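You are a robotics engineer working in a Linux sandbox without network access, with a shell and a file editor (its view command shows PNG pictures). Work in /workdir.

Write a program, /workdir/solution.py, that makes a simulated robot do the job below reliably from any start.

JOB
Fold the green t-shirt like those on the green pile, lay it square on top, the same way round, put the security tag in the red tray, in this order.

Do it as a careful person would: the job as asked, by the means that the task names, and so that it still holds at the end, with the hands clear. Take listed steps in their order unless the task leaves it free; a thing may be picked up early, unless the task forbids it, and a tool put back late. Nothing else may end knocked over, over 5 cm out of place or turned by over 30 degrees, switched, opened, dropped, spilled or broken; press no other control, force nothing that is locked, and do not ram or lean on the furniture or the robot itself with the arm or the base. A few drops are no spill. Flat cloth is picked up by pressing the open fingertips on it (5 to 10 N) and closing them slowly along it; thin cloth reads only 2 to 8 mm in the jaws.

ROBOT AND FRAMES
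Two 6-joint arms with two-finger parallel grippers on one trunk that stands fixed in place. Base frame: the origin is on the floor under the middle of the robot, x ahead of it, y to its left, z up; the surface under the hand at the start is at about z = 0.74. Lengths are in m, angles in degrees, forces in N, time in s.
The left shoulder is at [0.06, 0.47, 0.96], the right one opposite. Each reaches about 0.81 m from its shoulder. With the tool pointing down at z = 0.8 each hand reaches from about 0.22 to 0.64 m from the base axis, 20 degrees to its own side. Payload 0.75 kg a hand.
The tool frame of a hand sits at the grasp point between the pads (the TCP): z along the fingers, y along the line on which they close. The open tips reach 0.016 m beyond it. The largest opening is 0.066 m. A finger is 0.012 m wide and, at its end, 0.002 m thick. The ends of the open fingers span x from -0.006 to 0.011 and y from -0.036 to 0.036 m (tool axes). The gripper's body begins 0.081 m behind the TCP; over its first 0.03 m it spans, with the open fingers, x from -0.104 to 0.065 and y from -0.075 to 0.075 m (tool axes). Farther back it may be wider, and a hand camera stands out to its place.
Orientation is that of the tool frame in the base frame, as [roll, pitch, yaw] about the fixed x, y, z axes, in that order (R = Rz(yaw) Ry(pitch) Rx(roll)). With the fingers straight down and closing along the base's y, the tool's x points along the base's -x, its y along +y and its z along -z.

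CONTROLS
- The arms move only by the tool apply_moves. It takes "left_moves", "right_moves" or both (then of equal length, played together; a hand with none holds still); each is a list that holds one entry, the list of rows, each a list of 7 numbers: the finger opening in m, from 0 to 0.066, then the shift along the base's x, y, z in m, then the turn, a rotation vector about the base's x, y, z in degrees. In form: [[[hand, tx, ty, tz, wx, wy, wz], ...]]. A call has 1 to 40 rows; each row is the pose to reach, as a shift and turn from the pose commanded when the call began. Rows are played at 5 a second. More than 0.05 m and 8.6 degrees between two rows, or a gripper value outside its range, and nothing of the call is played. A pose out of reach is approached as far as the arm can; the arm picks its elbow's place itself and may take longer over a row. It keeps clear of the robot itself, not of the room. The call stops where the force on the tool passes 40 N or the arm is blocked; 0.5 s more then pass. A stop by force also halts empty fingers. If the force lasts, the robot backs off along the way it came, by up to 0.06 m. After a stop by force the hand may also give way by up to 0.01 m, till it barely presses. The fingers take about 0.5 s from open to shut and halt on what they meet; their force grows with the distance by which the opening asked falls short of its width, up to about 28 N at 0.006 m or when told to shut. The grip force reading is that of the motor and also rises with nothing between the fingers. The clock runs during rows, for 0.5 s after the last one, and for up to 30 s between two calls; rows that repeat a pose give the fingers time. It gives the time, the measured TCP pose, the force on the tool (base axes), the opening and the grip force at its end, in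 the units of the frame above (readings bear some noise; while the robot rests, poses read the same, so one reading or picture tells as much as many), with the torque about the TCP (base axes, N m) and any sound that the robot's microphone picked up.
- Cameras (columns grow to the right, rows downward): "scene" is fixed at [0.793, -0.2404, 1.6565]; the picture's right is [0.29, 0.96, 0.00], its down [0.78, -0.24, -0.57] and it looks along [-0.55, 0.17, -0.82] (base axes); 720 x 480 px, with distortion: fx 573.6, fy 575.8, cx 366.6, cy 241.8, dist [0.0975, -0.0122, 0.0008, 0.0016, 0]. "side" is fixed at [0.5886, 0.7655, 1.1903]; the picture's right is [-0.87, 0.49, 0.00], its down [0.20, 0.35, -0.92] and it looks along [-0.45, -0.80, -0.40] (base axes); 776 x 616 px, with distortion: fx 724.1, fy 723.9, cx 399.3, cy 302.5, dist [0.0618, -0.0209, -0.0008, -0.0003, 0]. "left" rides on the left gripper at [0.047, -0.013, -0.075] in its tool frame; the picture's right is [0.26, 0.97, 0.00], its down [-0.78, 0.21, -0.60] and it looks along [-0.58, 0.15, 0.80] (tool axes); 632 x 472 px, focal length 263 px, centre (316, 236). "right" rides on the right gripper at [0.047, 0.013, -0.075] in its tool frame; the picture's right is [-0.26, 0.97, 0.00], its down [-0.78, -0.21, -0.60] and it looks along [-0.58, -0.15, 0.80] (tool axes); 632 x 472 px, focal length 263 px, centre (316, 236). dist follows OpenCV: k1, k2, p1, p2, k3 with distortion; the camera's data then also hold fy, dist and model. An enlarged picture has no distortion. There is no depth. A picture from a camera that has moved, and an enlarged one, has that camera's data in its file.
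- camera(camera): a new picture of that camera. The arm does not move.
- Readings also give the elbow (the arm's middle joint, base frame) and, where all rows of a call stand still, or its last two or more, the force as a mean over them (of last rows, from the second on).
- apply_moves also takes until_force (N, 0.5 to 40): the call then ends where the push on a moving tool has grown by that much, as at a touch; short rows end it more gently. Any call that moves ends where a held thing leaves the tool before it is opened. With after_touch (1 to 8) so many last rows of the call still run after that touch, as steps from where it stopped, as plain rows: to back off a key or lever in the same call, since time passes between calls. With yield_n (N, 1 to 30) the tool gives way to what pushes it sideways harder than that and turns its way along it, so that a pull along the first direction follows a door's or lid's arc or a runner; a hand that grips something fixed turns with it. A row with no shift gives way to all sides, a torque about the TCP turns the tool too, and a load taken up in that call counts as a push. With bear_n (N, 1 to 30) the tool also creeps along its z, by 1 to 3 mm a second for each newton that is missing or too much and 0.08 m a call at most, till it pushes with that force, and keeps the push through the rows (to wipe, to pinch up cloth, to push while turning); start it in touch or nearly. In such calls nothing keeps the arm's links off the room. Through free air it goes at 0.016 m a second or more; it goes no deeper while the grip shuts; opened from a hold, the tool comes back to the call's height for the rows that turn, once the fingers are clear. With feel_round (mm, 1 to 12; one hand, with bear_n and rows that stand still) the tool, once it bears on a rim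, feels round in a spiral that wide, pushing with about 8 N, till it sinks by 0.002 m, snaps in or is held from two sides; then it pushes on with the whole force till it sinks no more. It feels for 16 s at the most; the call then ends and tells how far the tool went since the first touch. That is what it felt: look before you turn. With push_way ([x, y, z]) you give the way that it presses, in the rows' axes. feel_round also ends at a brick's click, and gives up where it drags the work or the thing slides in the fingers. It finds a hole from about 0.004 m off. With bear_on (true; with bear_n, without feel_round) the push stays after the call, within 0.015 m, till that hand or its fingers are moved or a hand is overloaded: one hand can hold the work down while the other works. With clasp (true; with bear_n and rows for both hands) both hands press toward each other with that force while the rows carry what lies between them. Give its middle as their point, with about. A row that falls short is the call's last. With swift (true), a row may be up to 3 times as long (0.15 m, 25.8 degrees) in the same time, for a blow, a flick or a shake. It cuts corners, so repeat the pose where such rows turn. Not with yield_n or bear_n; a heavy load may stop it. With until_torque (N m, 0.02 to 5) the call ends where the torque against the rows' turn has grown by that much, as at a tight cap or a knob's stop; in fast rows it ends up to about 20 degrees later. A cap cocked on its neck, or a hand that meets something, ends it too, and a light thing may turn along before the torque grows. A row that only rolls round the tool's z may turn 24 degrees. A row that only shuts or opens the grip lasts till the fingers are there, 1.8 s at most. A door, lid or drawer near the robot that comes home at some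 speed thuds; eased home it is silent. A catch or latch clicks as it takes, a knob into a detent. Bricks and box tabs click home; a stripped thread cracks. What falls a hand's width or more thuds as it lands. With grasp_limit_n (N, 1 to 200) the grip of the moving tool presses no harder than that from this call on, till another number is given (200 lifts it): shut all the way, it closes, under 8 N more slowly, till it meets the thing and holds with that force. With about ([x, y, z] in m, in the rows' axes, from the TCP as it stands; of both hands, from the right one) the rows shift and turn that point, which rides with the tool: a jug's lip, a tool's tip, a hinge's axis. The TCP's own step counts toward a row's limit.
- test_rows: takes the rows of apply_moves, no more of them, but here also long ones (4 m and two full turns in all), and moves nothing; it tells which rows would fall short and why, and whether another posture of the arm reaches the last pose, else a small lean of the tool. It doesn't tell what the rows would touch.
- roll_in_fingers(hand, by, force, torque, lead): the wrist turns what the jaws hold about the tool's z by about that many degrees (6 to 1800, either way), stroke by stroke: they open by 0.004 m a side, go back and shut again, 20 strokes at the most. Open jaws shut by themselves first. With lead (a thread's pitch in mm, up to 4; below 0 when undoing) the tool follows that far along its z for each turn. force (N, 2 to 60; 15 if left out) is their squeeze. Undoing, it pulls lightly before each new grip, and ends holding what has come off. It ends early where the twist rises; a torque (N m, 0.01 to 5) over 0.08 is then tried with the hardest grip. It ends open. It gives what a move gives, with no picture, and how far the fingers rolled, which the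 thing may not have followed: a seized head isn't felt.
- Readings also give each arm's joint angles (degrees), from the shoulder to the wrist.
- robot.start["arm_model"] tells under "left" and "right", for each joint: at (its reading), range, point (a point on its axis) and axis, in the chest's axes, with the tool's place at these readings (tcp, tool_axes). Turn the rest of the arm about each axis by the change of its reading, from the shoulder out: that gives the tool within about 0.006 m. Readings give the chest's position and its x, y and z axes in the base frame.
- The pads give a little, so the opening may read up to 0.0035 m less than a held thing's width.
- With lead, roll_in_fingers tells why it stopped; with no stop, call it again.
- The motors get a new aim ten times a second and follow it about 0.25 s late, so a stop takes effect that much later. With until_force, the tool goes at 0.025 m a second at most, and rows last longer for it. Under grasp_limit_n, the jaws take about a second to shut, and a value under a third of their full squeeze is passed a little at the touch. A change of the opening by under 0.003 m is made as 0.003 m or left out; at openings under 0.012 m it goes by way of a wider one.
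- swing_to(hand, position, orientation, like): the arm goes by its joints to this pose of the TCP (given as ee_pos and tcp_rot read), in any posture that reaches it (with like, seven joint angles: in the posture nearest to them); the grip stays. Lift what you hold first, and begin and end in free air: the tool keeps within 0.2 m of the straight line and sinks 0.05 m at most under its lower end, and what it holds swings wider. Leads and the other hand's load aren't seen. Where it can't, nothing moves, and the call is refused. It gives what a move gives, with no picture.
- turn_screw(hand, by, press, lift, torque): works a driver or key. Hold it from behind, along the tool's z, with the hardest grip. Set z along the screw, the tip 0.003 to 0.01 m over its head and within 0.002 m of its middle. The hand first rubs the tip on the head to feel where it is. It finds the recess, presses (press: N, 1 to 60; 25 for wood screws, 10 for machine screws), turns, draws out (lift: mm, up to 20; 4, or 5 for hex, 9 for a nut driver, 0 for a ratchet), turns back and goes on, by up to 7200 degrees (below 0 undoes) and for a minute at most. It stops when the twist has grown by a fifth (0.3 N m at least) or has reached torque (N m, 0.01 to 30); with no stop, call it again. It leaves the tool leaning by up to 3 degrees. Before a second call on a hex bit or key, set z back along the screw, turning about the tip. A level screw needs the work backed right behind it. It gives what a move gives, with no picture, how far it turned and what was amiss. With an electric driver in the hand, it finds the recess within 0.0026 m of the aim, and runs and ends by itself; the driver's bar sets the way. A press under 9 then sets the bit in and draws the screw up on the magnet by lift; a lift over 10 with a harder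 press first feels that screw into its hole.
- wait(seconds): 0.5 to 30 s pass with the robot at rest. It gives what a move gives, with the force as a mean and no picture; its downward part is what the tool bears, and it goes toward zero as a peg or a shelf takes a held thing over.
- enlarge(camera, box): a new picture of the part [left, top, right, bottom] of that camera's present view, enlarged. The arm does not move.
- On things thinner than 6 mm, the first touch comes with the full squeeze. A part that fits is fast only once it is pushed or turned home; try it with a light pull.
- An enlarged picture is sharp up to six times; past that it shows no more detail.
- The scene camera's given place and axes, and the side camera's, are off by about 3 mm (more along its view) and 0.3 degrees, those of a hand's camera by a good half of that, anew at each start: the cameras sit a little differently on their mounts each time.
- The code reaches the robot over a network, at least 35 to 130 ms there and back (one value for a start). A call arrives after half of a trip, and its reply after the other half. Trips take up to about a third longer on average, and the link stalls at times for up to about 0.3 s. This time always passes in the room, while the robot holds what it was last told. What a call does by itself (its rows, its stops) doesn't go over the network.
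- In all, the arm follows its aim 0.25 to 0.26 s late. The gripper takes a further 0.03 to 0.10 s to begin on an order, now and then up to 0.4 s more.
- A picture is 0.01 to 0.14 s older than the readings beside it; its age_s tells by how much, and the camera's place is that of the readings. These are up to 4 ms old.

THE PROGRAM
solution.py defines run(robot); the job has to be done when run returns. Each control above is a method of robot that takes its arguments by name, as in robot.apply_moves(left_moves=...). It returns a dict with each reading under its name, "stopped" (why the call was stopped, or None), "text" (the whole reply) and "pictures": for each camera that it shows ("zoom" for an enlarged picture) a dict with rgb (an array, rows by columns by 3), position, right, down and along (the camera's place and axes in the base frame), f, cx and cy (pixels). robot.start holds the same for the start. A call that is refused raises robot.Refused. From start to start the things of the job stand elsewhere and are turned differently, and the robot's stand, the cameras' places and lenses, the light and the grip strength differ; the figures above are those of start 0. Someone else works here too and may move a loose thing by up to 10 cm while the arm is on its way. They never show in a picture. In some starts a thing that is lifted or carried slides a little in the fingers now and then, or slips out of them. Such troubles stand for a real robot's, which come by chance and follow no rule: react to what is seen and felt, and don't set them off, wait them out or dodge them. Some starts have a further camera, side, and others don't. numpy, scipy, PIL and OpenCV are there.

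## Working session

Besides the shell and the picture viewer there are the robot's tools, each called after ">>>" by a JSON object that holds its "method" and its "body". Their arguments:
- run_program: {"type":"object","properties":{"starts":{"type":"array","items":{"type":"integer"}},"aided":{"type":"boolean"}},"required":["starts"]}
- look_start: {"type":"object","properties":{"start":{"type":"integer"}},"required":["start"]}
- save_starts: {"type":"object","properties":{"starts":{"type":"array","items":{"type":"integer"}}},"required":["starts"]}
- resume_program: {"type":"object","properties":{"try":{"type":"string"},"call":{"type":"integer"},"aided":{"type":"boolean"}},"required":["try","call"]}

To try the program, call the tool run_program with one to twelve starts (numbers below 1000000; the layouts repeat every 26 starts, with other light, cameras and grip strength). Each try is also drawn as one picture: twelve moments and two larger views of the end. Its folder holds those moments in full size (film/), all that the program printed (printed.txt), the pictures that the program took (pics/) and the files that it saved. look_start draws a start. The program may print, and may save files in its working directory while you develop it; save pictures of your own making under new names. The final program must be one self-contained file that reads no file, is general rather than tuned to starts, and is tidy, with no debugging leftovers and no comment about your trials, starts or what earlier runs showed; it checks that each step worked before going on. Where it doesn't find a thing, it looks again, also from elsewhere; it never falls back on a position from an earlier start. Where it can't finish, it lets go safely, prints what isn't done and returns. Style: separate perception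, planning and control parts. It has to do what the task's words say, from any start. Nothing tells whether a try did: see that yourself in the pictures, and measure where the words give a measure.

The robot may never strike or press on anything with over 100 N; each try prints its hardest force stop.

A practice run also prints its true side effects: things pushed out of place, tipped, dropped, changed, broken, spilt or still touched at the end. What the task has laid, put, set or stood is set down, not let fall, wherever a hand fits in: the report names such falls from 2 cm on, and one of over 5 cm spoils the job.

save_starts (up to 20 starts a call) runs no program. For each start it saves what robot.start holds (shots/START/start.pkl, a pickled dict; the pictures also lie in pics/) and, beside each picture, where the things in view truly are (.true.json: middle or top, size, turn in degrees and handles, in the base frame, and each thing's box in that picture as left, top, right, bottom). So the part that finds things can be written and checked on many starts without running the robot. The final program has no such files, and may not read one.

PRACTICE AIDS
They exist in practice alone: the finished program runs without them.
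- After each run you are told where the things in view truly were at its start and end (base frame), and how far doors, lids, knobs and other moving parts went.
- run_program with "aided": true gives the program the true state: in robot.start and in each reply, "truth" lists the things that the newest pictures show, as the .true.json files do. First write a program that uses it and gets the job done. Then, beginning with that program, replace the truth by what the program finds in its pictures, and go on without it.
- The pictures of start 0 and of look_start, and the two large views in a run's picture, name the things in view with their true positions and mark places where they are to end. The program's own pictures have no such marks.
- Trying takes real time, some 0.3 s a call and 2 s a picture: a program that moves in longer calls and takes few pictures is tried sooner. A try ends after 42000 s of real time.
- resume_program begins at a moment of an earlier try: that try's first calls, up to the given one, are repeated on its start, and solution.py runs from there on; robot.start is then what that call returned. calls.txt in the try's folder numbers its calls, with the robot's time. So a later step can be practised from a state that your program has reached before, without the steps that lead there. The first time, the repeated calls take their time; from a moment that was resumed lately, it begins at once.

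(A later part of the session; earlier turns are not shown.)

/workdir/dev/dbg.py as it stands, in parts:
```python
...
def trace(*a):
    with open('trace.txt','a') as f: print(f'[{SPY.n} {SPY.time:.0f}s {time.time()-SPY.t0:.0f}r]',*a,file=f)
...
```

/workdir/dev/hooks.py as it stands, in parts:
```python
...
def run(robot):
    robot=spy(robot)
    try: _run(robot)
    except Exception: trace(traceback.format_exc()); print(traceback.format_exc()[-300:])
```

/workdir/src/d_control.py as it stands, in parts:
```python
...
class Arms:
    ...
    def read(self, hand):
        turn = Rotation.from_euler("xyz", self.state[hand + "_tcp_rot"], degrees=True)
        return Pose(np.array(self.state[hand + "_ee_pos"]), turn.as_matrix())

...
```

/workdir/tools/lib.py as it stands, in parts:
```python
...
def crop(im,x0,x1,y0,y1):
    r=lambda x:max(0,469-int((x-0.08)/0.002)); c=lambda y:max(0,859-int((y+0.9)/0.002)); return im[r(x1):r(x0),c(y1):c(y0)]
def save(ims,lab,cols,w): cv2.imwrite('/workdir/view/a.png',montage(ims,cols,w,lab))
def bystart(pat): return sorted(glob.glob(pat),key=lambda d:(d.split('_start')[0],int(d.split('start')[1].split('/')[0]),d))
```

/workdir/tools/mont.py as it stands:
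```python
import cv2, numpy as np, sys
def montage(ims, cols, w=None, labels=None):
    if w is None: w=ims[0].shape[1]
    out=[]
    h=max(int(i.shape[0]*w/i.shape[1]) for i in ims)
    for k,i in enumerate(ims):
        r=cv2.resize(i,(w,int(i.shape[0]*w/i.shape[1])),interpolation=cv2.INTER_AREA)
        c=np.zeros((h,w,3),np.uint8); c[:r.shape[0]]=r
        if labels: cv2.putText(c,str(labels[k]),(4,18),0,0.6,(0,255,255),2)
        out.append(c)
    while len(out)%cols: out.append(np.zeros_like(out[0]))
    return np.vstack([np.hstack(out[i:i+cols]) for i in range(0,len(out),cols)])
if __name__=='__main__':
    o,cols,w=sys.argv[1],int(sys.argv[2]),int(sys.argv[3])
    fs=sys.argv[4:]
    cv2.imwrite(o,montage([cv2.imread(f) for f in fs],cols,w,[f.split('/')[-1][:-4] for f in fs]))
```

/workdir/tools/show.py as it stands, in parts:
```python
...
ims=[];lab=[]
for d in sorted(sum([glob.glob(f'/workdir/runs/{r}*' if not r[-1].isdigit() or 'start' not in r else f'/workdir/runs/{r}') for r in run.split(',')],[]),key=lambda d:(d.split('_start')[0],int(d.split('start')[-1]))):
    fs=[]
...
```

>>> {"method": "run_program", "body": {"starts": [0,2,7,8,12,14,15,16,22,23], "aided": true}}

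```text
start 0: the program ran to its end; ended at 223 s after 134 calls; force stops 0; side effects: none; picture: runs/009_start0/film.png
truly, at the start (base frame, m): green t-shirt middle [0.485, 0.009, 0.768], its own corners (two of the hem, then the upper outer ends) [[0.538, -0.048, 0.742], [0.448, -0.013, 0.741], [0.547, 0.069, 0.741], [0.531, 0.026, 0.777]], the middle of its top edge [0.521, 0.035, 0.769], 22% lying open; security tag middle [0.309, -0.448, 0.751], turned 12.0 degrees; red tray top [0.339, 0.314, 0.744], turned 105.0 degrees; red tray middle [0.339, 0.314, 0.755], turned -75.0 degrees; folded green t-shirt middle [0.516, -0.397, 0.792], turned -78.0 degrees
truly, at the end (base frame, m): green t-shirt middle [0.536, -0.384, 0.819], its own corners (two of the hem, then the upper outer ends) [[0.555, -0.291, 0.797], [0.522, -0.396, 0.804], [0.631, -0.463, 0.753], [0.582, -0.259, 0.766]], the middle of its top edge [0.589, -0.379, 0.812], 32% lying open; security tag middle [0.309, -0.448, 0.751], turned 12.0 degrees; red tray top [0.339, 0.314, 0.744], turned 105.0 degrees; folded green t-shirt middle [0.516, -0.397, 0.792], turned -78.0 degrees; folded green t-shirt middle [0.523, -0.399, 0.771], turned -77.0 degrees; folded green t-shirt middle [0.527, -0.391, 0.75], turned -79.0 degrees; red tray middle [0.339, 0.314, 0.755], turned -75.0 degrees

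start 2: the program ran to its end; ended at 243 s after 141 calls; force stops 0; side effects: none; picture: runs/009_start2/film.png
truly, at the start (base frame, m): green t-shirt middle [0.466, -0.165, 0.768], its own corners (two of the hem, then the upper outer ends) [[0.532, -0.205, 0.742], [0.437, -0.196, 0.741], [0.51, -0.089, 0.741], [0.506, -0.135, 0.776]], the middle of its top edge [0.494, -0.13, 0.769], 22% lying open; security tag middle [0.322, -0.432, 0.751], turned 81.0 degrees; red tray top [0.49, 0.141, 0.744], turned 120.0 degrees; red tray middle [0.49, 0.141, 0.755], turned -60.0 degrees; folded green t-shirt middle [0.567, -0.529, 0.792], turned -106.0 degrees; folded green t-shirt middle [0.567, -0.541, 0.771], turned -105.0 degrees; folded green t-shirt middle [0.574, -0.535, 0.75], turned -107.0 degrees
truly, at the end (base frame, m): green t-shirt middle [0.594, -0.541, 0.819], its own corners (two of the hem, then the upper outer ends) [[0.48, -0.539, 0.804], [0.568, -0.584, 0.814], [0.63, -0.671, 0.748], [0.725, -0.484, 0.761]], the middle of its top edge [0.649, -0.466, 0.814], 31% lying open; security tag middle [0.322, -0.432, 0.751], turned 81.0 degrees; red tray top [0.374, 0.322, 0.744], turned 90.0 degrees; folded green t-shirt middle [0.567, -0.529, 0.792], turned -106.0 degrees; folded green t-shirt middle [0.567, -0.541, 0.771], turned -105.0 degrees; folded green t-shirt middle [0.574, -0.535, 0.75], turned -107.0 degrees; red tray middle [0.374, 0.322, 0.755], turned -90.0 degrees

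start 7: the program ran to its end; ended at 257 s after 152 calls; force stops 0; side effects: none; picture: runs/009_start7/film.png
truly, at the start (base frame, m): green t-shirt middle [0.425, -0.086, 0.768], its own corners (two of the hem, then the upper outer ends) [[0.463, -0.154, 0.742], [0.385, -0.098, 0.741], [0.501, -0.042, 0.741], [0.475, -0.08, 0.776]], the middle of its top edge [0.467, -0.069, 0.769], 22% lying open; security tag middle [0.281, -0.292, 0.751], turned 52.0 degrees; red tray top [0.403, 0.283, 0.744], turned 98.0 degrees; red tray middle [0.403, 0.283, 0.755], turned -82.0 degrees; folded green t-shirt middle [0.5, -0.465, 0.792], turned -74.0 degrees; folded green t-shirt middle [0.506, -0.469, 0.771], turned -73.0 degrees; folded green t-shirt middle [0.51, -0.46, 0.75], turned -75.0 degrees
truly, at the end (base frame, m): green t-shirt middle [0.498, -0.465, 0.826], its own corners (two of the hem, then the upper outer ends) [[0.526, -0.387, 0.804], [0.559, -0.501, 0.804], [0.62, -0.476, 0.803], [0.535, -0.409, 0.832]], the middle of its top edge [0.56, -0.461, 0.804], 25% lying open; security tag middle [0.281, -0.292, 0.751], turned 52.0 degrees; red tray top [0.336, 0.37, 0.744], turned 90.0 degrees; folded green t-shirt middle [0.5, -0.465, 0.792], turned -74.0 degrees; folded green t-shirt middle [0.506, -0.469, 0.771], turned -73.0 degrees; red tray middle [0.336, 0.37, 0.755], turned -90.0 degrees; folded green t-shirt middle [0.51, -0.46, 0.75], turned -75.0 degrees

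start 8: the program ran to its end; ended at 238 s after 137 calls; force stops 0; side effects: none; picture: runs/009_start8/film.png
truly, at the start (base frame, m): green t-shirt middle [0.489, 0.224, 0.768], its own corners (two of the hem, then the upper outer ends) [[0.527, 0.156, 0.742], [0.449, 0.212, 0.741], [0.565, 0.268, 0.741], [0.539, 0.23, 0.776]], the middle of its top edge [0.531, 0.24, 0.769], 22% lying open; security tag middle [0.478, -0.378, 0.751], turned -50.0 degrees; red tray top [0.498, 0.406, 0.744], turned 112.0 degrees; folded green t-shirt middle [0.531, -0.17, 0.792], turned -99.0 degrees; folded green t-shirt middle [0.533, -0.183, 0.771], turned -98.0 degrees; folded green t-shirt middle [0.539, -0.179, 0.75], turned -100.0 degrees; red tray middle [0.498, 0.406, 0.755], turned -68.0 degrees
truly, at the end (base frame, m): green t-shirt middle [0.474, 0.173, 0.754], its own corners (two of the hem, then the upper outer ends) [[0.408, 0.173, 0.761], [0.577, 0.21, 0.751], [0.52, 0.185, 0.756], [0.501, 0.075, 0.752]], the middle of its top edge [0.6, 0.22, 0.742], 33% lying open; security tag middle [0.478, -0.378, 0.751], turned -50.0 degrees; red tray top [0.375, 0.516, 0.744], turned 91.0 degrees; folded green t-shirt middle [0.537, -0.174, 0.792], turned -106.0 degrees; folded green t-shirt middle [0.537, -0.187, 0.771], turned -100.0 degrees; folded green t-shirt middle [0.542, -0.18, 0.75], turned -102.0 degrees; red tray middle [0.375, 0.516, 0.755], turned -89.0 degrees
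ds.hover(pinches, opening)
    ~~~~~~~~~~~~~~~~^^^^^^^^^^^^^^^^^^
  File "solution.py", line 962, in hover
    poses[pinch.hand] = carrying(pinch.hand, pinch.spot + 0.1 * UP, pinch.yaw, pinch.lean)
                                 ^^^^^^^^^^
AttributeError: 'NoneType' object has no attribute 'hand'

start 12: the program ran to its end; ended at 218 s after 136 calls; force stops 0; side effects: gt tee is still touched; picture: runs/009_start12/film.png
truly, at the start (base frame, m): green t-shirt middle [0.549, 0.164, 0.768], its own corners (two of the hem, then the upper outer ends) [[0.62, 0.132, 0.742], [0.524, 0.13, 0.741], [0.584, 0.244, 0.741], [0.586, 0.198, 0.776]], the middle of its top edge [0.573, 0.202, 0.769], 22% lying open; security tag middle [0.458, -0.169, 0.751], turned 29.0 degrees; red tray top [0.464, 0.42, 0.744], turned 76.0 degrees; red tray middle [0.464, 0.42, 0.755], turned -104.0 degrees; folded green t-shirt middle [0.554, -0.339, 0.792], turned -72.0 degrees; folded green t-shirt middle [0.56, -0.345, 0.771], turned -71.0 degrees; folded green t-shirt middle [0.563, -0.335, 0.75], turned -74.0 degrees
truly, at the end (base frame, m): green t-shirt middle [0.434, 0.055, 0.753], its own corners (two of the hem, then the upper outer ends) [[0.387, 0.049, 0.767], [0.409, 0.053, 0.764], [0.486, 0.042, 0.752], [0.415, -0.043, 0.746]], the middle of its top edge [0.579, 0.063, 0.742], 37% lying open; security tag middle [0.458, -0.169, 0.751], turned 29.0 degrees; red tray top [0.464, 0.42, 0.744], turned 76.0 degrees; red tray middle [0.464, 0.42, 0.755], turned -104.0 degrees
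Not done: the right hand holds no cloth

start 14: the program ran to its end; ended at 243 s after 138 calls; force stops 0; side effects: none; picture: runs/009_start14/film.png
truly, at the start (base frame, m): green t-shirt middle [0.418, -0.068, 0.768], its own corners (two of the hem, then the upper outer ends) [[0.484, -0.108, 0.742], [0.389, -0.098, 0.741], [0.462, 0.008, 0.741], [0.458, -0.038, 0.776]], the middle of its top edge [0.446, -0.033, 0.769], 22% lying open; security tag middle [0.351, -0.372, 0.751], turned -168.0 degrees; red tray top [0.377, 0.199, 0.744], turned 127.0 degrees; red tray middle [0.377, 0.199, 0.755], turned -53.0 degrees; folded green t-shirt middle [0.541, -0.498, 0.792], turned -79.0 degrees; folded green t-shirt middle [0.547, -0.499, 0.771], turned -78.0 degrees; folded green t-shirt middle [0.552, -0.492, 0.75], turned -80.0 degrees
truly, at the end (base frame, m): green t-shirt middle [0.542, -0.487, 0.822], its own corners (two of the hem, then the upper outer ends) [[0.604, -0.426, 0.824], [0.596, -0.547, 0.815], [0.675, -0.504, 0.796], [0.637, -0.409, 0.816]], the middle of its top edge [0.596, -0.491, 0.804], 30% lying open; security tag middle [0.351, -0.372, 0.751], turned -168.0 degrees; red tray top [0.328, 0.371, 0.744], turned 90.0 degrees; folded green t-shirt middle [0.541, -0.498, 0.792], turned -79.0 degrees; folded green t-shirt middle [0.547, -0.499, 0.771], turned -78.0 degrees; red tray middle [0.328, 0.371, 0.755], turned -90.0 degrees; folded green t-shirt middle [0.552, -0.492, 0.75], turned -80.0 degrees; price sign middle [0.835, -0.55, 0.798], turned -98.0 degrees

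start 15: the program ran to its end; ended at 168 s after 85 calls; force stops 1, the hardest at 44 N; side effects: none; picture: runs/009_start15/film.png
truly, at the start (base frame, m): green t-shirt middle [0.604, -0.102, 0.768], its own corners (two of the hem, then the upper outer ends) [[0.662, -0.154, 0.742], [0.569, -0.127, 0.741], [0.662, -0.036, 0.741], [0.649, -0.081, 0.776]], the middle of its top edge [0.638, -0.073, 0.769], 22% lying open; security tag middle [0.505, -0.375, 0.751], turned -74.0 degrees; red tray top [0.475, 0.246, 0.744], turned 72.0 degrees; red tray middle [0.475, 0.246, 0.755], turned -108.0 degrees
truly, at the end (base frame, m): green t-shirt middle [0.594, -0.007, 0.75], its own corners (two of the hem, then the upper outer ends) [[0.677, 0.179, 0.767], [0.438, 0.075, 0.757], [0.602, -0.192, 0.741], [0.45, 0.022, 0.741]], the middle of its top edge [0.601, -0.159, 0.742], 50% lying open; security tag middle [0.505, -0.375, 0.751], turned -74.0 degrees; red tray top [0.42, 0.37, 0.744], turned 90.0 degrees; folded blue t-shirt middle [0.89, 0.285, 0.812], turned -90.0 degrees; folded blue t-shirt middle [0.893, 0.289, 0.791], turned -89.0 degrees; folded blue t-shirt middle [0.887, 0.291, 0.771], turned -90.0 degrees; folded blue t-shirt middle [0.886, 0.286, 0.75], turned -89.0 degrees; red tray middle [0.42, 0.37, 0.755], turned -90.0 degrees; folded green t-shirt middle [0.594, -0.578, 0.792], turned -111.0 degrees; folded green t-shirt middle [0.601, -0.58, 0.75], turned -113.0 degrees; folded green t-shirt middle [0.594, -0.585, 0.771], turned -110.0 degrees
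Not done: stopped in row 4 (right hand): the force on the tool passed its limit at 44 N (the readings are from after the stop); the commanded pose is now the measured one

start 16: the program ran to its end; ended at 235 s after 137 calls; force stops 0; side effects: none; picture: runs/009_start16/film.png
truly, at the start (base frame, m): green t-shirt middle [0.461, 0.154, 0.768], its own corners (two of the hem, then the upper outer ends) [[0.509, 0.093, 0.742], [0.423, 0.135, 0.741], [0.528, 0.209, 0.741], [0.509, 0.167, 0.777]], the middle of its top edge [0.499, 0.176, 0.769], 22% lying open; security tag middle [0.35, -0.375, 0.751], turned 173.0 degrees; red tray top [0.382, 0.363, 0.744], turned 63.0 degrees; red tray middle [0.382, 0.363, 0.755], turned -117.0 degrees; folded green t-shirt middle [0.422, -0.182, 0.792], turned -101.0 degrees; folded green t-shirt middle [0.424, -0.197, 0.771], turned -100.0 degrees; folded green t-shirt middle [0.43, -0.19, 0.75], turned -103.0 degrees
truly, at the end (base frame, m): green t-shirt middle [0.433, 0.222, 0.757], its own corners (two of the hem, then the upper outer ends) [[0.38, 0.235, 0.754], [0.525, 0.209, 0.777], [0.448, 0.191, 0.75], [0.423, 0.151, 0.772]], the middle of its top edge [0.535, 0.157, 0.742], 25% lying open; security tag middle [0.35, -0.375, 0.751], turned 173.0 degrees; red tray top [0.336, 0.517, 0.744], turned 90.0 degrees; folded green t-shirt middle [0.422, -0.182, 0.792], turned -101.0 degrees; folded green t-shirt middle [0.424, -0.197, 0.771], turned -100.0 degrees; folded green t-shirt middle [0.43, -0.19, 0.75], turned -103.0 degrees; red tray middle [0.336, 0.517, 0.755], turned -90.0 degrees
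ds.hover(pinches, opening)
    ~~~~~~~~~~~~~~~~^^^^^^^^^^^^^^^^^^
  File "solution.py", line 962, in hover
    poses[pinch.hand] = carrying(pinch.hand, pinch.spot + 0.1 * UP, pinch.yaw, pinch.lean)
                                 ^^^^^^^^^^
AttributeError: 'NoneType' object has no attribute 'hand'

start 22: the program ran to its end; ended at 113 s after 65 calls; force stops 0; side effects: gt tee is still touched; picture: runs/009_start22/film.png
truly, at the start (base frame, m): green t-shirt middle [0.429, -0.072, 0.768], its own corners (two of the hem, then the upper outer ends) [[0.497, -0.11, 0.742], [0.401, -0.103, 0.741], [0.471, 0.005, 0.741], [0.469, -0.041, 0.776]], the middle of its top edge [0.456, -0.036, 0.769], 22% lying open; security tag middle [0.399, -0.483, 0.751], turned 101.0 degrees; red tray top [0.499, 0.248, 0.744], turned 73.0 degrees; folded green t-shirt middle [0.583, -0.388, 0.792], turned -95.0 degrees; folded green t-shirt middle [0.586, -0.398, 0.771], turned -94.0 degrees; folded green t-shirt middle [0.592, -0.395, 0.75], turned -97.0 degrees; red tray middle [0.499, 0.248, 0.755], turned -107.0 degrees
truly, at the end (base frame, m): green t-shirt middle [0.499, 0.009, 0.744], its own corners (two of the hem, then the upper outer ends) [[0.278, -0.152, 0.751], [0.276, 0.17, 0.744], [0.622, 0.22, 0.741], [0.625, -0.172, 0.741]], the middle of its top edge [0.688, -0.001, 0.742], 93% lying open; security tag middle [0.399, -0.483, 0.751], turned 101.0 degrees; red tray top [0.335, 0.367, 0.744], turned 89.0 degrees; folded blue t-shirt middle [0.786, 0.336, 0.75], turned -89.0 degrees; folded blue t-shirt middle [0.787, 0.341, 0.771], turned -90.0 degrees; folded blue t-shirt middle [0.793, 0.339, 0.791], turned -89.0 degrees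; folded blue t-shirt middle [0.79, 0.335, 0.812], turned -90.0 degrees; red tray middle [0.335, 0.367, 0.755], turned -91.0 degrees; folded green t-shirt middle [0.583, -0.388, 0.792], turned -95.0 degrees; folded green t-shirt middle [0.586, -0.398, 0.771], turned -94.0 degrees; folded green t-shirt middle [0.592, -0.395, 0.75], turned -97.0 degrees
Not done: the left hand holds no cloth

start 23: the program ran to its end; ended at 201 s after 101 calls; force stops 0; side effects: none; picture: runs/009_start23/film.png
truly, at the start (base frame, m): green t-shirt middle [0.485, -0.194, 0.768], its own corners (two of the hem, then the upper outer ends) [[0.526, -0.26, 0.742], [0.445, -0.209, 0.741], [0.558, -0.147, 0.741], [0.534, -0.186, 0.776]], the middle of its top edge [0.525, -0.176, 0.769], 22% lying open; security tag middle [0.296, -0.434, 0.751], turned 156.0 degrees; red tray top [0.353, 0.057, 0.744], turned 73.0 degrees; red tray middle [0.353, 0.057, 0.755], turned -107.0 degrees; folded green t-shirt middle [0.541, -0.501, 0.792], turned -98.0 degrees; folded green t-shirt middle [0.543, -0.513, 0.771], turned -97.0 degrees; folded green t-shirt middle [0.549, -0.51, 0.75], turned -100.0 degrees
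truly, at the end (base frame, m): green t-shirt middle [0.492, 0.001, 0.745], its own corners (two of the hem, then the upper outer ends) [[0.27, -0.163, 0.744], [0.265, 0.161, 0.75], [0.62, 0.104, 0.765], [0.621, -0.15, 0.741]], the middle of its top edge [0.685, 0.001, 0.745], 88% lying open; security tag middle [0.296, -0.434, 0.751], turned 156.0 degrees; red tray middle [0.33, 0.318, 0.755], turned -90.0 degrees; folded blue t-shirt middle [0.79, 0.235, 0.812], turned -90.0 degrees; folded blue t-shirt middle [0.793, 0.239, 0.791], turned -89.0 degrees; folded blue t-shirt middle [0.787, 0.241, 0.771], turned -90.0 degrees; folded green t-shirt middle [0.541, -0.501, 0.792], turned -98.0 degrees; folded blue t-shirt middle [0.786, 0.236, 0.75], turned -89.0 degrees
Not done: the shirt did not spread
```

```bash
cd /workdir; cat > tools/seq.py <<'E'
"""seq.py run[,run] [w] [tags] : one row of top views per start"""
import sys; exec(open('/workdir/tools/lib.py').read())
import fnmatch
w=int(sys.argv[2]) if len(sys.argv)>2 else 170; tags=sys.argv[3].split(',') if len(sys.argv)>3 else ['*']
rows=[]
for d in sum([bystart(f'/workdir/runs/{r}'+('' if 'start' in r else '_*')) for r in sys.argv[1].split(',')],[]):
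    tr=open(d+'/trace.txt').read(); y0=float(tr.split('place [')[1].split()[1]); pl=[float(x) for x in tr.split('pile [')[1].split(']')[0].split()]; row=[]
    for f in sorted(glob.glob(d+'/m*.png')):
        tag=f.split('/')[-1][5:-4]
        if tag=='start' or not any(fnmatch.fnmatch(tag,t) for t in tags): continue
        im=cv2.imread(f); im=crop(im,pl[0]-.2,pl[0]+.2,pl[1]-.2,pl[1]+.2) if 'pile' in tag else crop(im,0.2,0.78,y0-0.29,y0+0.29)
        im=cv2.resize(im,(w,w),interpolation=cv2.INTER_AREA); cv2.putText(im,d.split('start')[-1]+' '+f.split('/')[-1][1:-4],(2,12),0,0.4,(0,0,200),1); row.append(im)
    if row: rows.append(row)
n=min(max(map(len,rows)),1900//w); out=[]
for r in rows:
    for k in range(0,len(r),n): out.append(np.hstack(r[k:k+n]+[np.zeros((w,w,3),np.uint8)]*(n-len(r[k:k+n]))))
cv2.imwrite('/workdir/view/a.png',np.vstack(out))
E
python3 tools/seq.py 009 170
```

```text
(no output)
```

View /workdir/view/a.png

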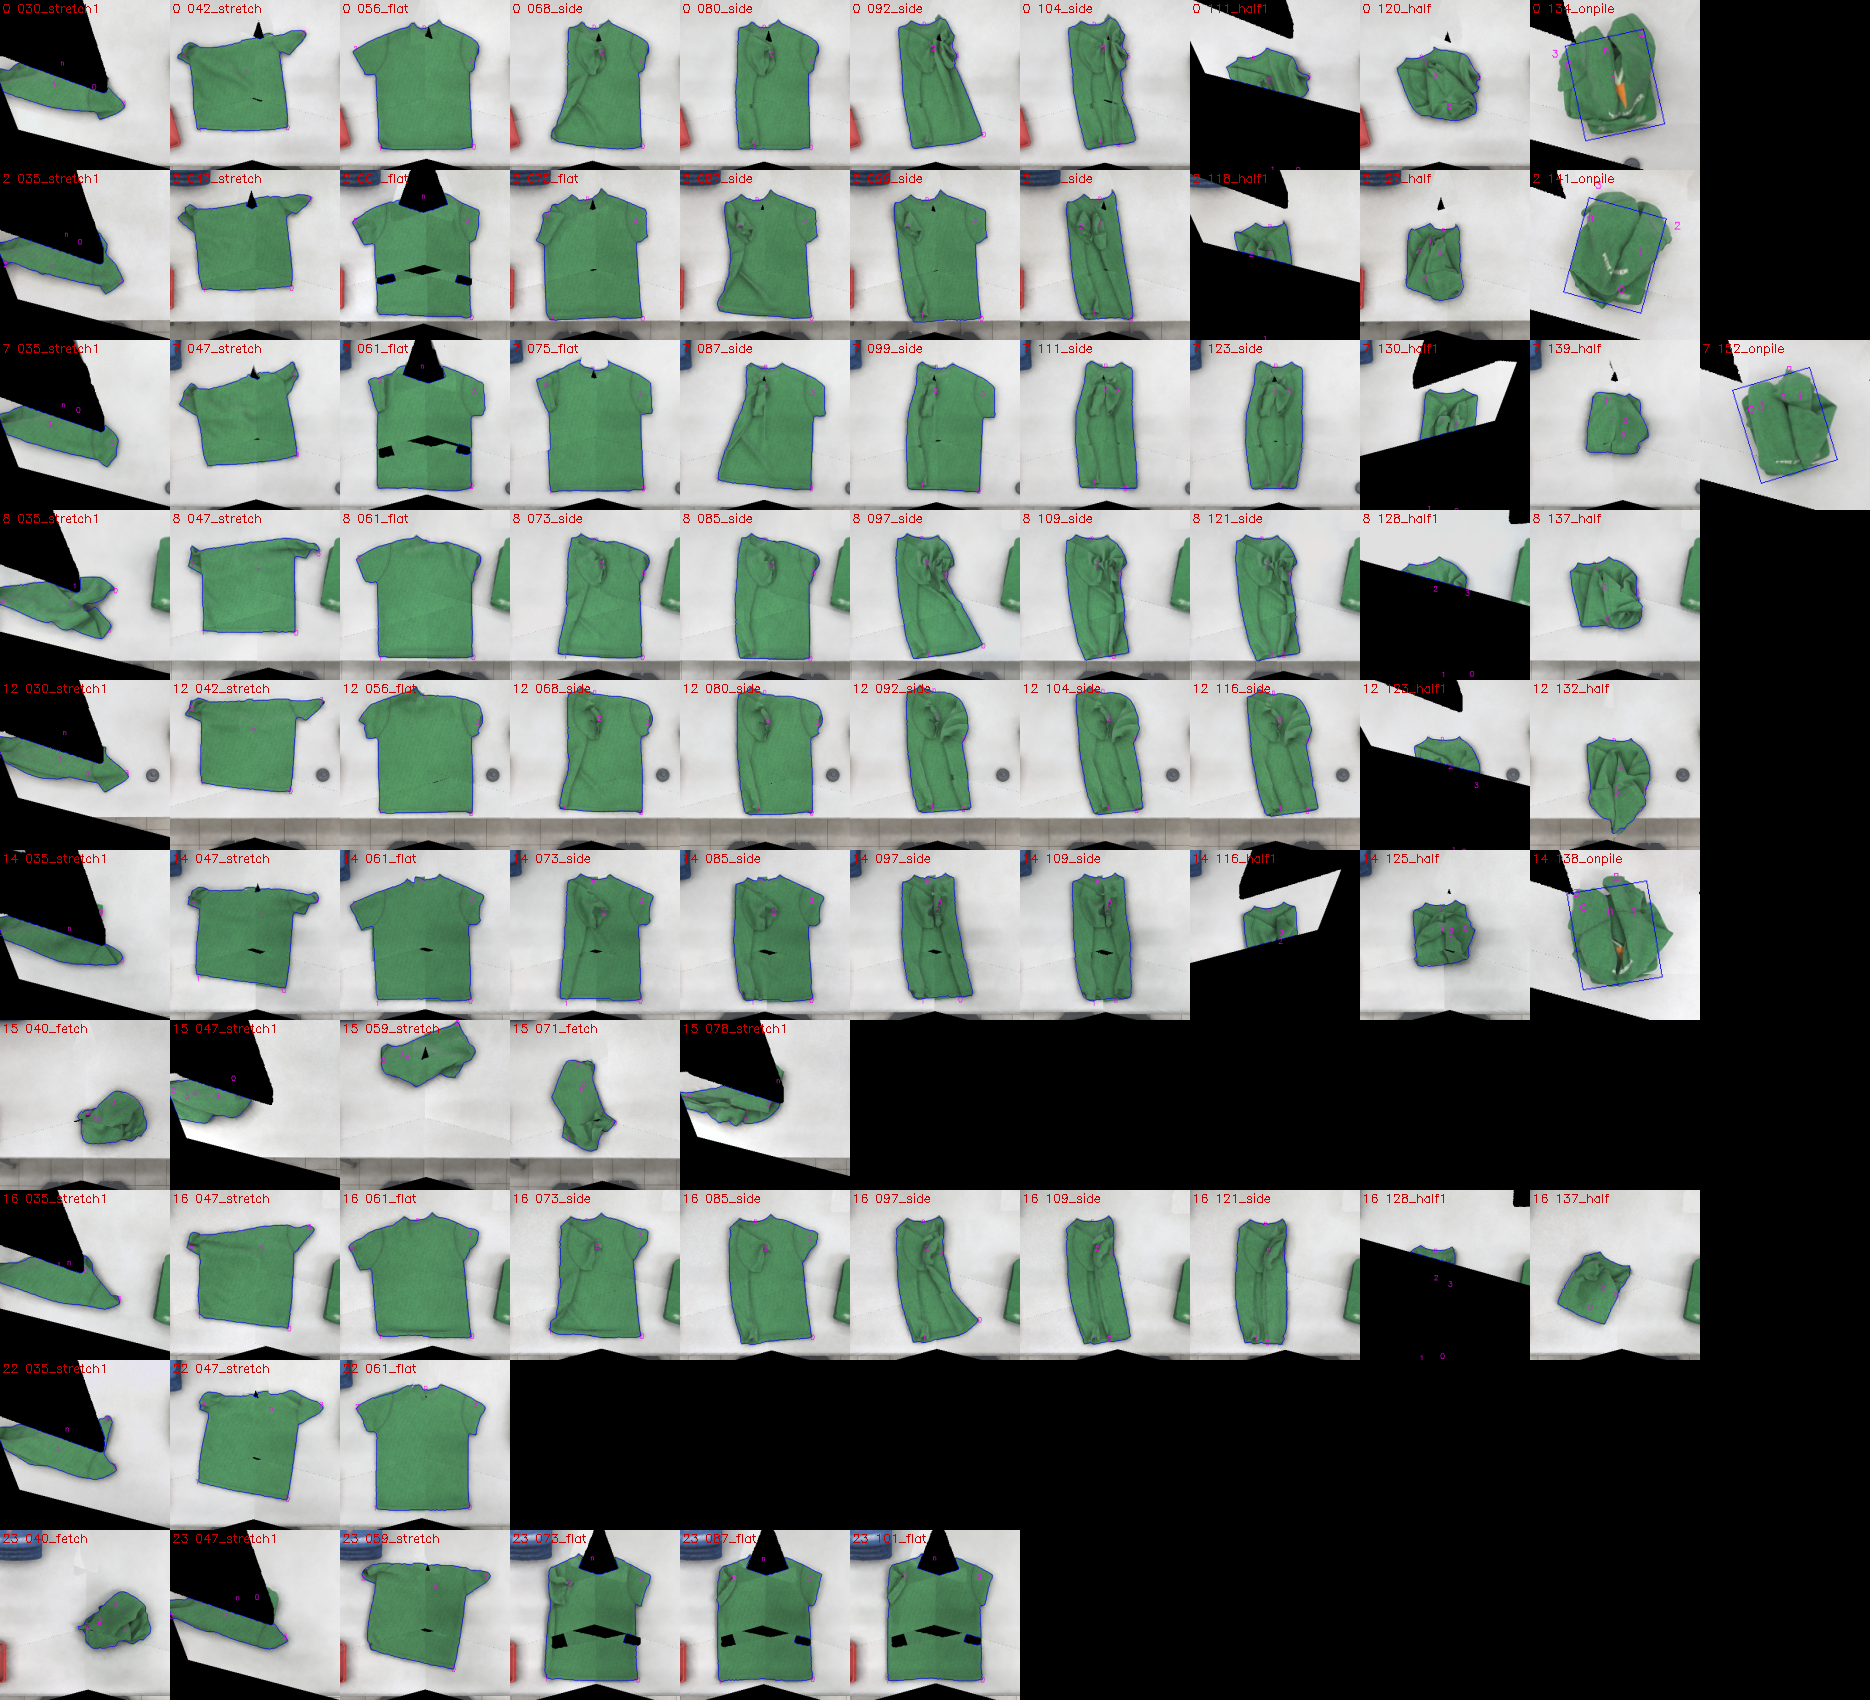

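```bash
cd /workdir && wc -l src/*.py dev/*.py tools/*.py && cat src/e_job.py
```

```text
  159 src/a_geometry.py
  485 src/b_vision.py
  150 src/c_plan.py
  218 src/d_control.py
  201 src/e_job.py
   93 dev/base0.py
   40 dev/common.py
   39 dev/dbg.py
   16 dev/e1.py
   34 dev/e2.py
   10 dev/e3.py
   21 dev/e4.py
   50 dev/e5.py
   30 dev/hooks.py
    4 tools/build.py
   18 tools/camerr.py
   82 tools/fitcal.py
   35 tools/lib.py
   54 tools/mock.py
   16 tools/mont.py
   17 tools/seq.py
   16 tools/show.py
 1788 total


# ======================================================================
# The job
# ======================================================================

class Job:
    def __init__(self, robot):
        self.calibration = Calibration()
        self.arms = Arms(robot, self.calibration)
        self.eyes = Eyes(robot, self.arms, self.calibration)
        self.hands = Hands(self.arms, self.eyes)

    # ---------------------------------------------------------------- looking

    def survey(self):
        views = []
        for index, poses in enumerate(zip(*(survey_poses(hand) for hand in HANDS))):
            self.hands.travel(dict(zip(HANDS, poses)))
            views += [self.eyes.view(name) for name in list(HANDS) + (self.eyes.fixed if index == 3 else [])]
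        self.eyes.learn_fingers(views)
        self.calibration.fit(views, 0.09)
        self.near_edge, self.left_edge, _ = table_edges(views)
        views = [view for view in views if view.name in HANDS]
        self.pile = find_pile(views)
        self.tray, self.tag = self.calibration.things["tray"], self.calibration.things["tag"]
        self.place = work_place(self.near_edge, [rectangle(*PILE_SIZE, self.pile), rectangle(0.06, 0.06, self.tag)])
        return views

    def cloth_in(self, views):
        return find_cloth(views, [block(PILE_SIZE[0] + 0.035, PILE_SIZE[1] + 0.03, self.pile, PILE_TOP + 0.003)])

    def look(self, y=None):
        """The shirt as both hands see it from above."""
        y = self.place[1] if y is None else y
        views = []
        for x, z in ((0.28, 1.1), (0.47, 1.07)):
            views += self.hands.views({hand: (x, y + 0.16 * SIDE[hand], z) for hand in HANDS})
        return self.cloth_in(views)

    def take(self, pinches, cloth, opening=0.036):
        self.hands.hover(pinches, opening)
        self.hands.pinch(pinches, opening)

    # ---------------------------------------------------------------- spreading

    def fetch(self, cloth, tip):
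        """Drags the shirt so that a tip of it comes within the left hand's reach."""
        inner = points_of(cloth.field < -0.008)[::7]
        for spot in inner[np.argsort(np.linalg.norm(inner - tip, axis=1))]:
            pinch = pinch_at("right", spot) or pinch_at("left", spot)
            if pinch:
                break
        else:
            raise Trouble("the shirt is out of reach")
        self.take([pinch], cloth, 0.05)
        goal = spot + np.array([0.47, 0.04]) - tip
        self.hands.carry({pinch.hand: [at(spot, TABLE_Z + 0.02), at(goal, TABLE_Z + 0.02), at(goal, TABLE_Z + 0.01)]}, 0.15)
        self.hands.release(opening=0.04)

    def stretch(self, cloth):
        """Hangs the shirt from a tip, takes the tip farthest from that too, and lays it out between them."""
        y = self.place[1]
        tip = cloth.tips()[0]
        pinch = pinch_at("left", tip + 0.014 * cloth.inward(tip))
        if pinch is None or pinch.lean > 40:
            return self.fetch(cloth, tip)
        self.take([pinch], cloth, 0.05)
        x = max(0.48, self.near_edge + 0.2)
        self.hands.carry({"left": [at(pinch.spot, 0.9), (x, y - 0.08, 1.23), (x, y - 0.1, 1.19),
                                   (x, y + 0.06, 0.98), (x, y + 0.27, 0.8)]})
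        cloth = self.cloth_in(self.hands.views({"right": (x - 0.15, y - 0.16, 1.08)}))
        held = self.arms.tip("left")[:2]
        tip = max(cloth.outline, key=lambda point: distance(point, held) - 0.35 * point[0])
        self.take([pinch_at("right", tip + 0.014 * cloth.inward(tip))], cloth, 0.05)
        half = min(0.22, distance(tip, held) / 2 + 0.02)
        start = max(self.near_edge + 0.02, 0.27)
        path = ((x - 0.06, 0.95), (start, 1.1), (start, 1.06), (start + 0.15, 0.92), (start + 0.35, 0.765))
        self.hands.carry({hand: [(ahead, y + SIDE[hand] * half, z) for ahead, z in path] for hand in HANDS})
        self.hands.release(opening=0.04)

    def lay_by_hem(self, cloth, hem):
        """Lifts the shirt by the corners of its hem and draws it out flat toward the robot."""
        corners = {hand: cloth.corner(np.r_[placed([0.0, SIDE[hand] * HEM_WIDTH / 2], hem), hem[2]],
                                      np.array([-1.0, SIDE[hand]])) for hand in HANDS}
        pinches = [pinch_at(hand, placed([0.01, -0.02 * SIDE[hand]], (*corners[hand], hem[2])), hem[2], 30.0)
                   for hand in HANDS]
        if None in pinches:
            raise Trouble("the hem is out of reach")
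        self.take(pinches, cloth)
        span = HEM_WIDTH - 0.034
        y, end = self.place[1], self.place[0] - SHIRT_LENGTH + 0.01
        top = TABLE_Z + SHIRT_LENGTH + 0.025
        far, farther = farthest_for_both(y, span, top), farthest_for_both(y, span, top - 0.06)
        path = ((hem[0] + 0.05, 0.86, 0), (far - 0.2, top - 0.1, 0), (far - 0.1, top, 0), (far, top, 0),
                (farther, top - 0.06, 0), ((farther + end) / 2 + 0.02, 0.93, 25), (end + 0.04, 0.775, 25))
        self.hands.carry({hand: [Hold((x, y + SIDE[hand] * span / 2, z), -90.0 * SIDE[hand], lean, 0.0)
                                 for x, z, lean in path] for hand in HANDS})
        self.hands.carry({hand: [Hold((end, y + SIDE[hand] * span / 2, TABLE_Z + 0.012), None, 25.0, 0.0)]
                          for hand in HANDS}, 0.08)
        self.hands.release((-0.012, 0.0))

    def spread(self, cloth):
        """Works on the shirt until it lies flat, face down, with its hem toward the robot."""
        for _ in range(5):
            misfit, hem = min([item for item in cloth.hems() if abs(wrap(item[1][2])) < 40], key=lambda item: item[0],
                              default=(1.0, None))
            if misfit < 0.007:
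                frame = cloth.fit(cloth.collar_end(hem))
                if cloth.share(placed(SHIRT_OUTLINE, frame)) > 0.86:
                    return cloth, frame
                self.lay_by_hem(cloth, hem)
            else:
                self.stretch(cloth)
            cloth = self.look()
        raise Trouble("the shirt did not spread")

    # ---------------------------------------------------------------- folding

    def fold_sides(self, cloth, frame):
        folded = []
        for side in (1, -1):
            for turn in range(3):
                move = side_fold(cloth, frame, side, turn == 0)
                if move is None:
                    break
                pinch, goal = move
                self.take([pinch], cloth)
                start = self.arms.tip(pinch.hand)
                goal = at(goal, TABLE_Z + 0.016)
                self.hands.carry({pinch.hand: arc(start, goal, max(0.33 * distance(start, goal), 0.02))}, 0.16)
                self.hands.release()
                folded.append(side)
                cloth = self.look()
                frame = cloth.fit(frame, folded)
        return cloth, frame

    def fold_half(self, cloth, frame):
        """Draws the strip nearer by its hem, then folds the hem over to the collar."""
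        hem = placed([cloth.near_end(frame) + 0.01, 0.0], frame)
        hand = "left" if frame[1] > 0.03 else "right"
        pinch = pinch_at(hand, hem, frame[2], 20.0)
        self.take([pinch], cloth)
        back = max(hem[0] - (frame[0] - 0.6) + 0.03, 0.21)
        drawn = placed([back - hem[0], 0.0], (*hem, frame[2]))
        self.hands.carry({hand: [at(hem, TABLE_Z + 0.03), at(drawn, TABLE_Z + 0.12)]}, 0.12)
        cloth = self.cloth_in(self.hands.views({OTHER[hand]: (0.5, frame[1] - 0.2 * SIDE[hand], 1.05)}))
        frame = cloth.fit(cloth.collar_end(frame), (1, -1))
        self.hands.travel({OTHER[hand]: self.hands.resting(OTHER[hand])})
        path = ((-0.36, 0.15), (-0.27, 0.165), (-0.18, 0.15), (-0.11, 0.11), (-0.06, 0.065), (-0.04, 0.03))
        self.hands.carry({hand: [at(placed([u, 0.0], frame), TABLE_Z + z) for u, z in path]}, 0.16)
        self.hands.release()
        cloth = self.look()
        return cloth, cloth.fit(frame, (1, -1))

    def lay_on_pile(self, cloth, frame):
        """Lifts the folded shirt by its crease, turns it round and drapes it on the pile, collar side up."""
        crease = placed([cloth.near_end(frame) + 0.01, 0.0], frame)
        pinch = pinch_at("right", crease, frame[2], 20.0)
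        self.take([pinch], cloth, 0.04)
        length = -cloth.near_end(frame)
        turned = pinch.yaw - 180.0 + wrap(self.pile[2] - frame[2])
        high = PILE_TOP + length + 0.04
        over = placed([PILE_SIZE[0] / 2, 0.0], self.pile)
        above = placed([-0.04, 0.0], frame)
        lift = [at(placed([u * length, 0.0], frame), TABLE_Z + z * length) for u, z in ((-0.9, 0.35), (-0.6, 0.8), (-0.3, 1.05))]
        swing = [Hold(at(above + part * (over - above), high), pinch.yaw + part * (turned - pinch.yaw))
                 for part in (0.0, 0.25, 0.5, 0.75, 1.0)]
        self.hands.carry({"right": lift + swing}, 0.16)
        self.hanging()
        path = ((0.115, length - 0.01, 0), (0.06, 0.72 * length, 20), (-0.02, 0.36 * length, 35), (-0.08, 0.04, 40), (-0.105, 0.016, 40))
        self.hands.carry({"right": [Hold(at(placed([u, 0.0], self.pile), PILE_TOP + z), None, lean, self.pile[2])
                                    for u, z, lean in path]}, 0.12)
        self.hands.release(-0.025 * direction(self.pile[2]), 0.03)

    def hanging(self):
        pass

    def look_at_pile(self):
        views = []
        for back, aside in ((0.09, 0.0), (0.0, 0.0)):
            views += self.hands.views({"right": (self.pile[0] - back, self.pile[1] + aside, 1.08)})
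        return views

    def do(self):
        views = self.survey()
        berth = tray_berth(self.tray, self.place, self.near_edge, self.left_edge)
        if berth is not None:
            self.hands.shift_tray(self.tray, berth)
        cloth, frame = self.spread(self.cloth_in(views))
        cloth, frame = self.fold_sides(cloth, frame)
        cloth, frame = self.fold_half(cloth, frame)
        self.lay_on_pile(cloth, frame)
        self.look_at_pile()


def run(robot):
    try:
        Job(robot).do()
    except Trouble as trouble:
        print("Not done:", trouble)
```

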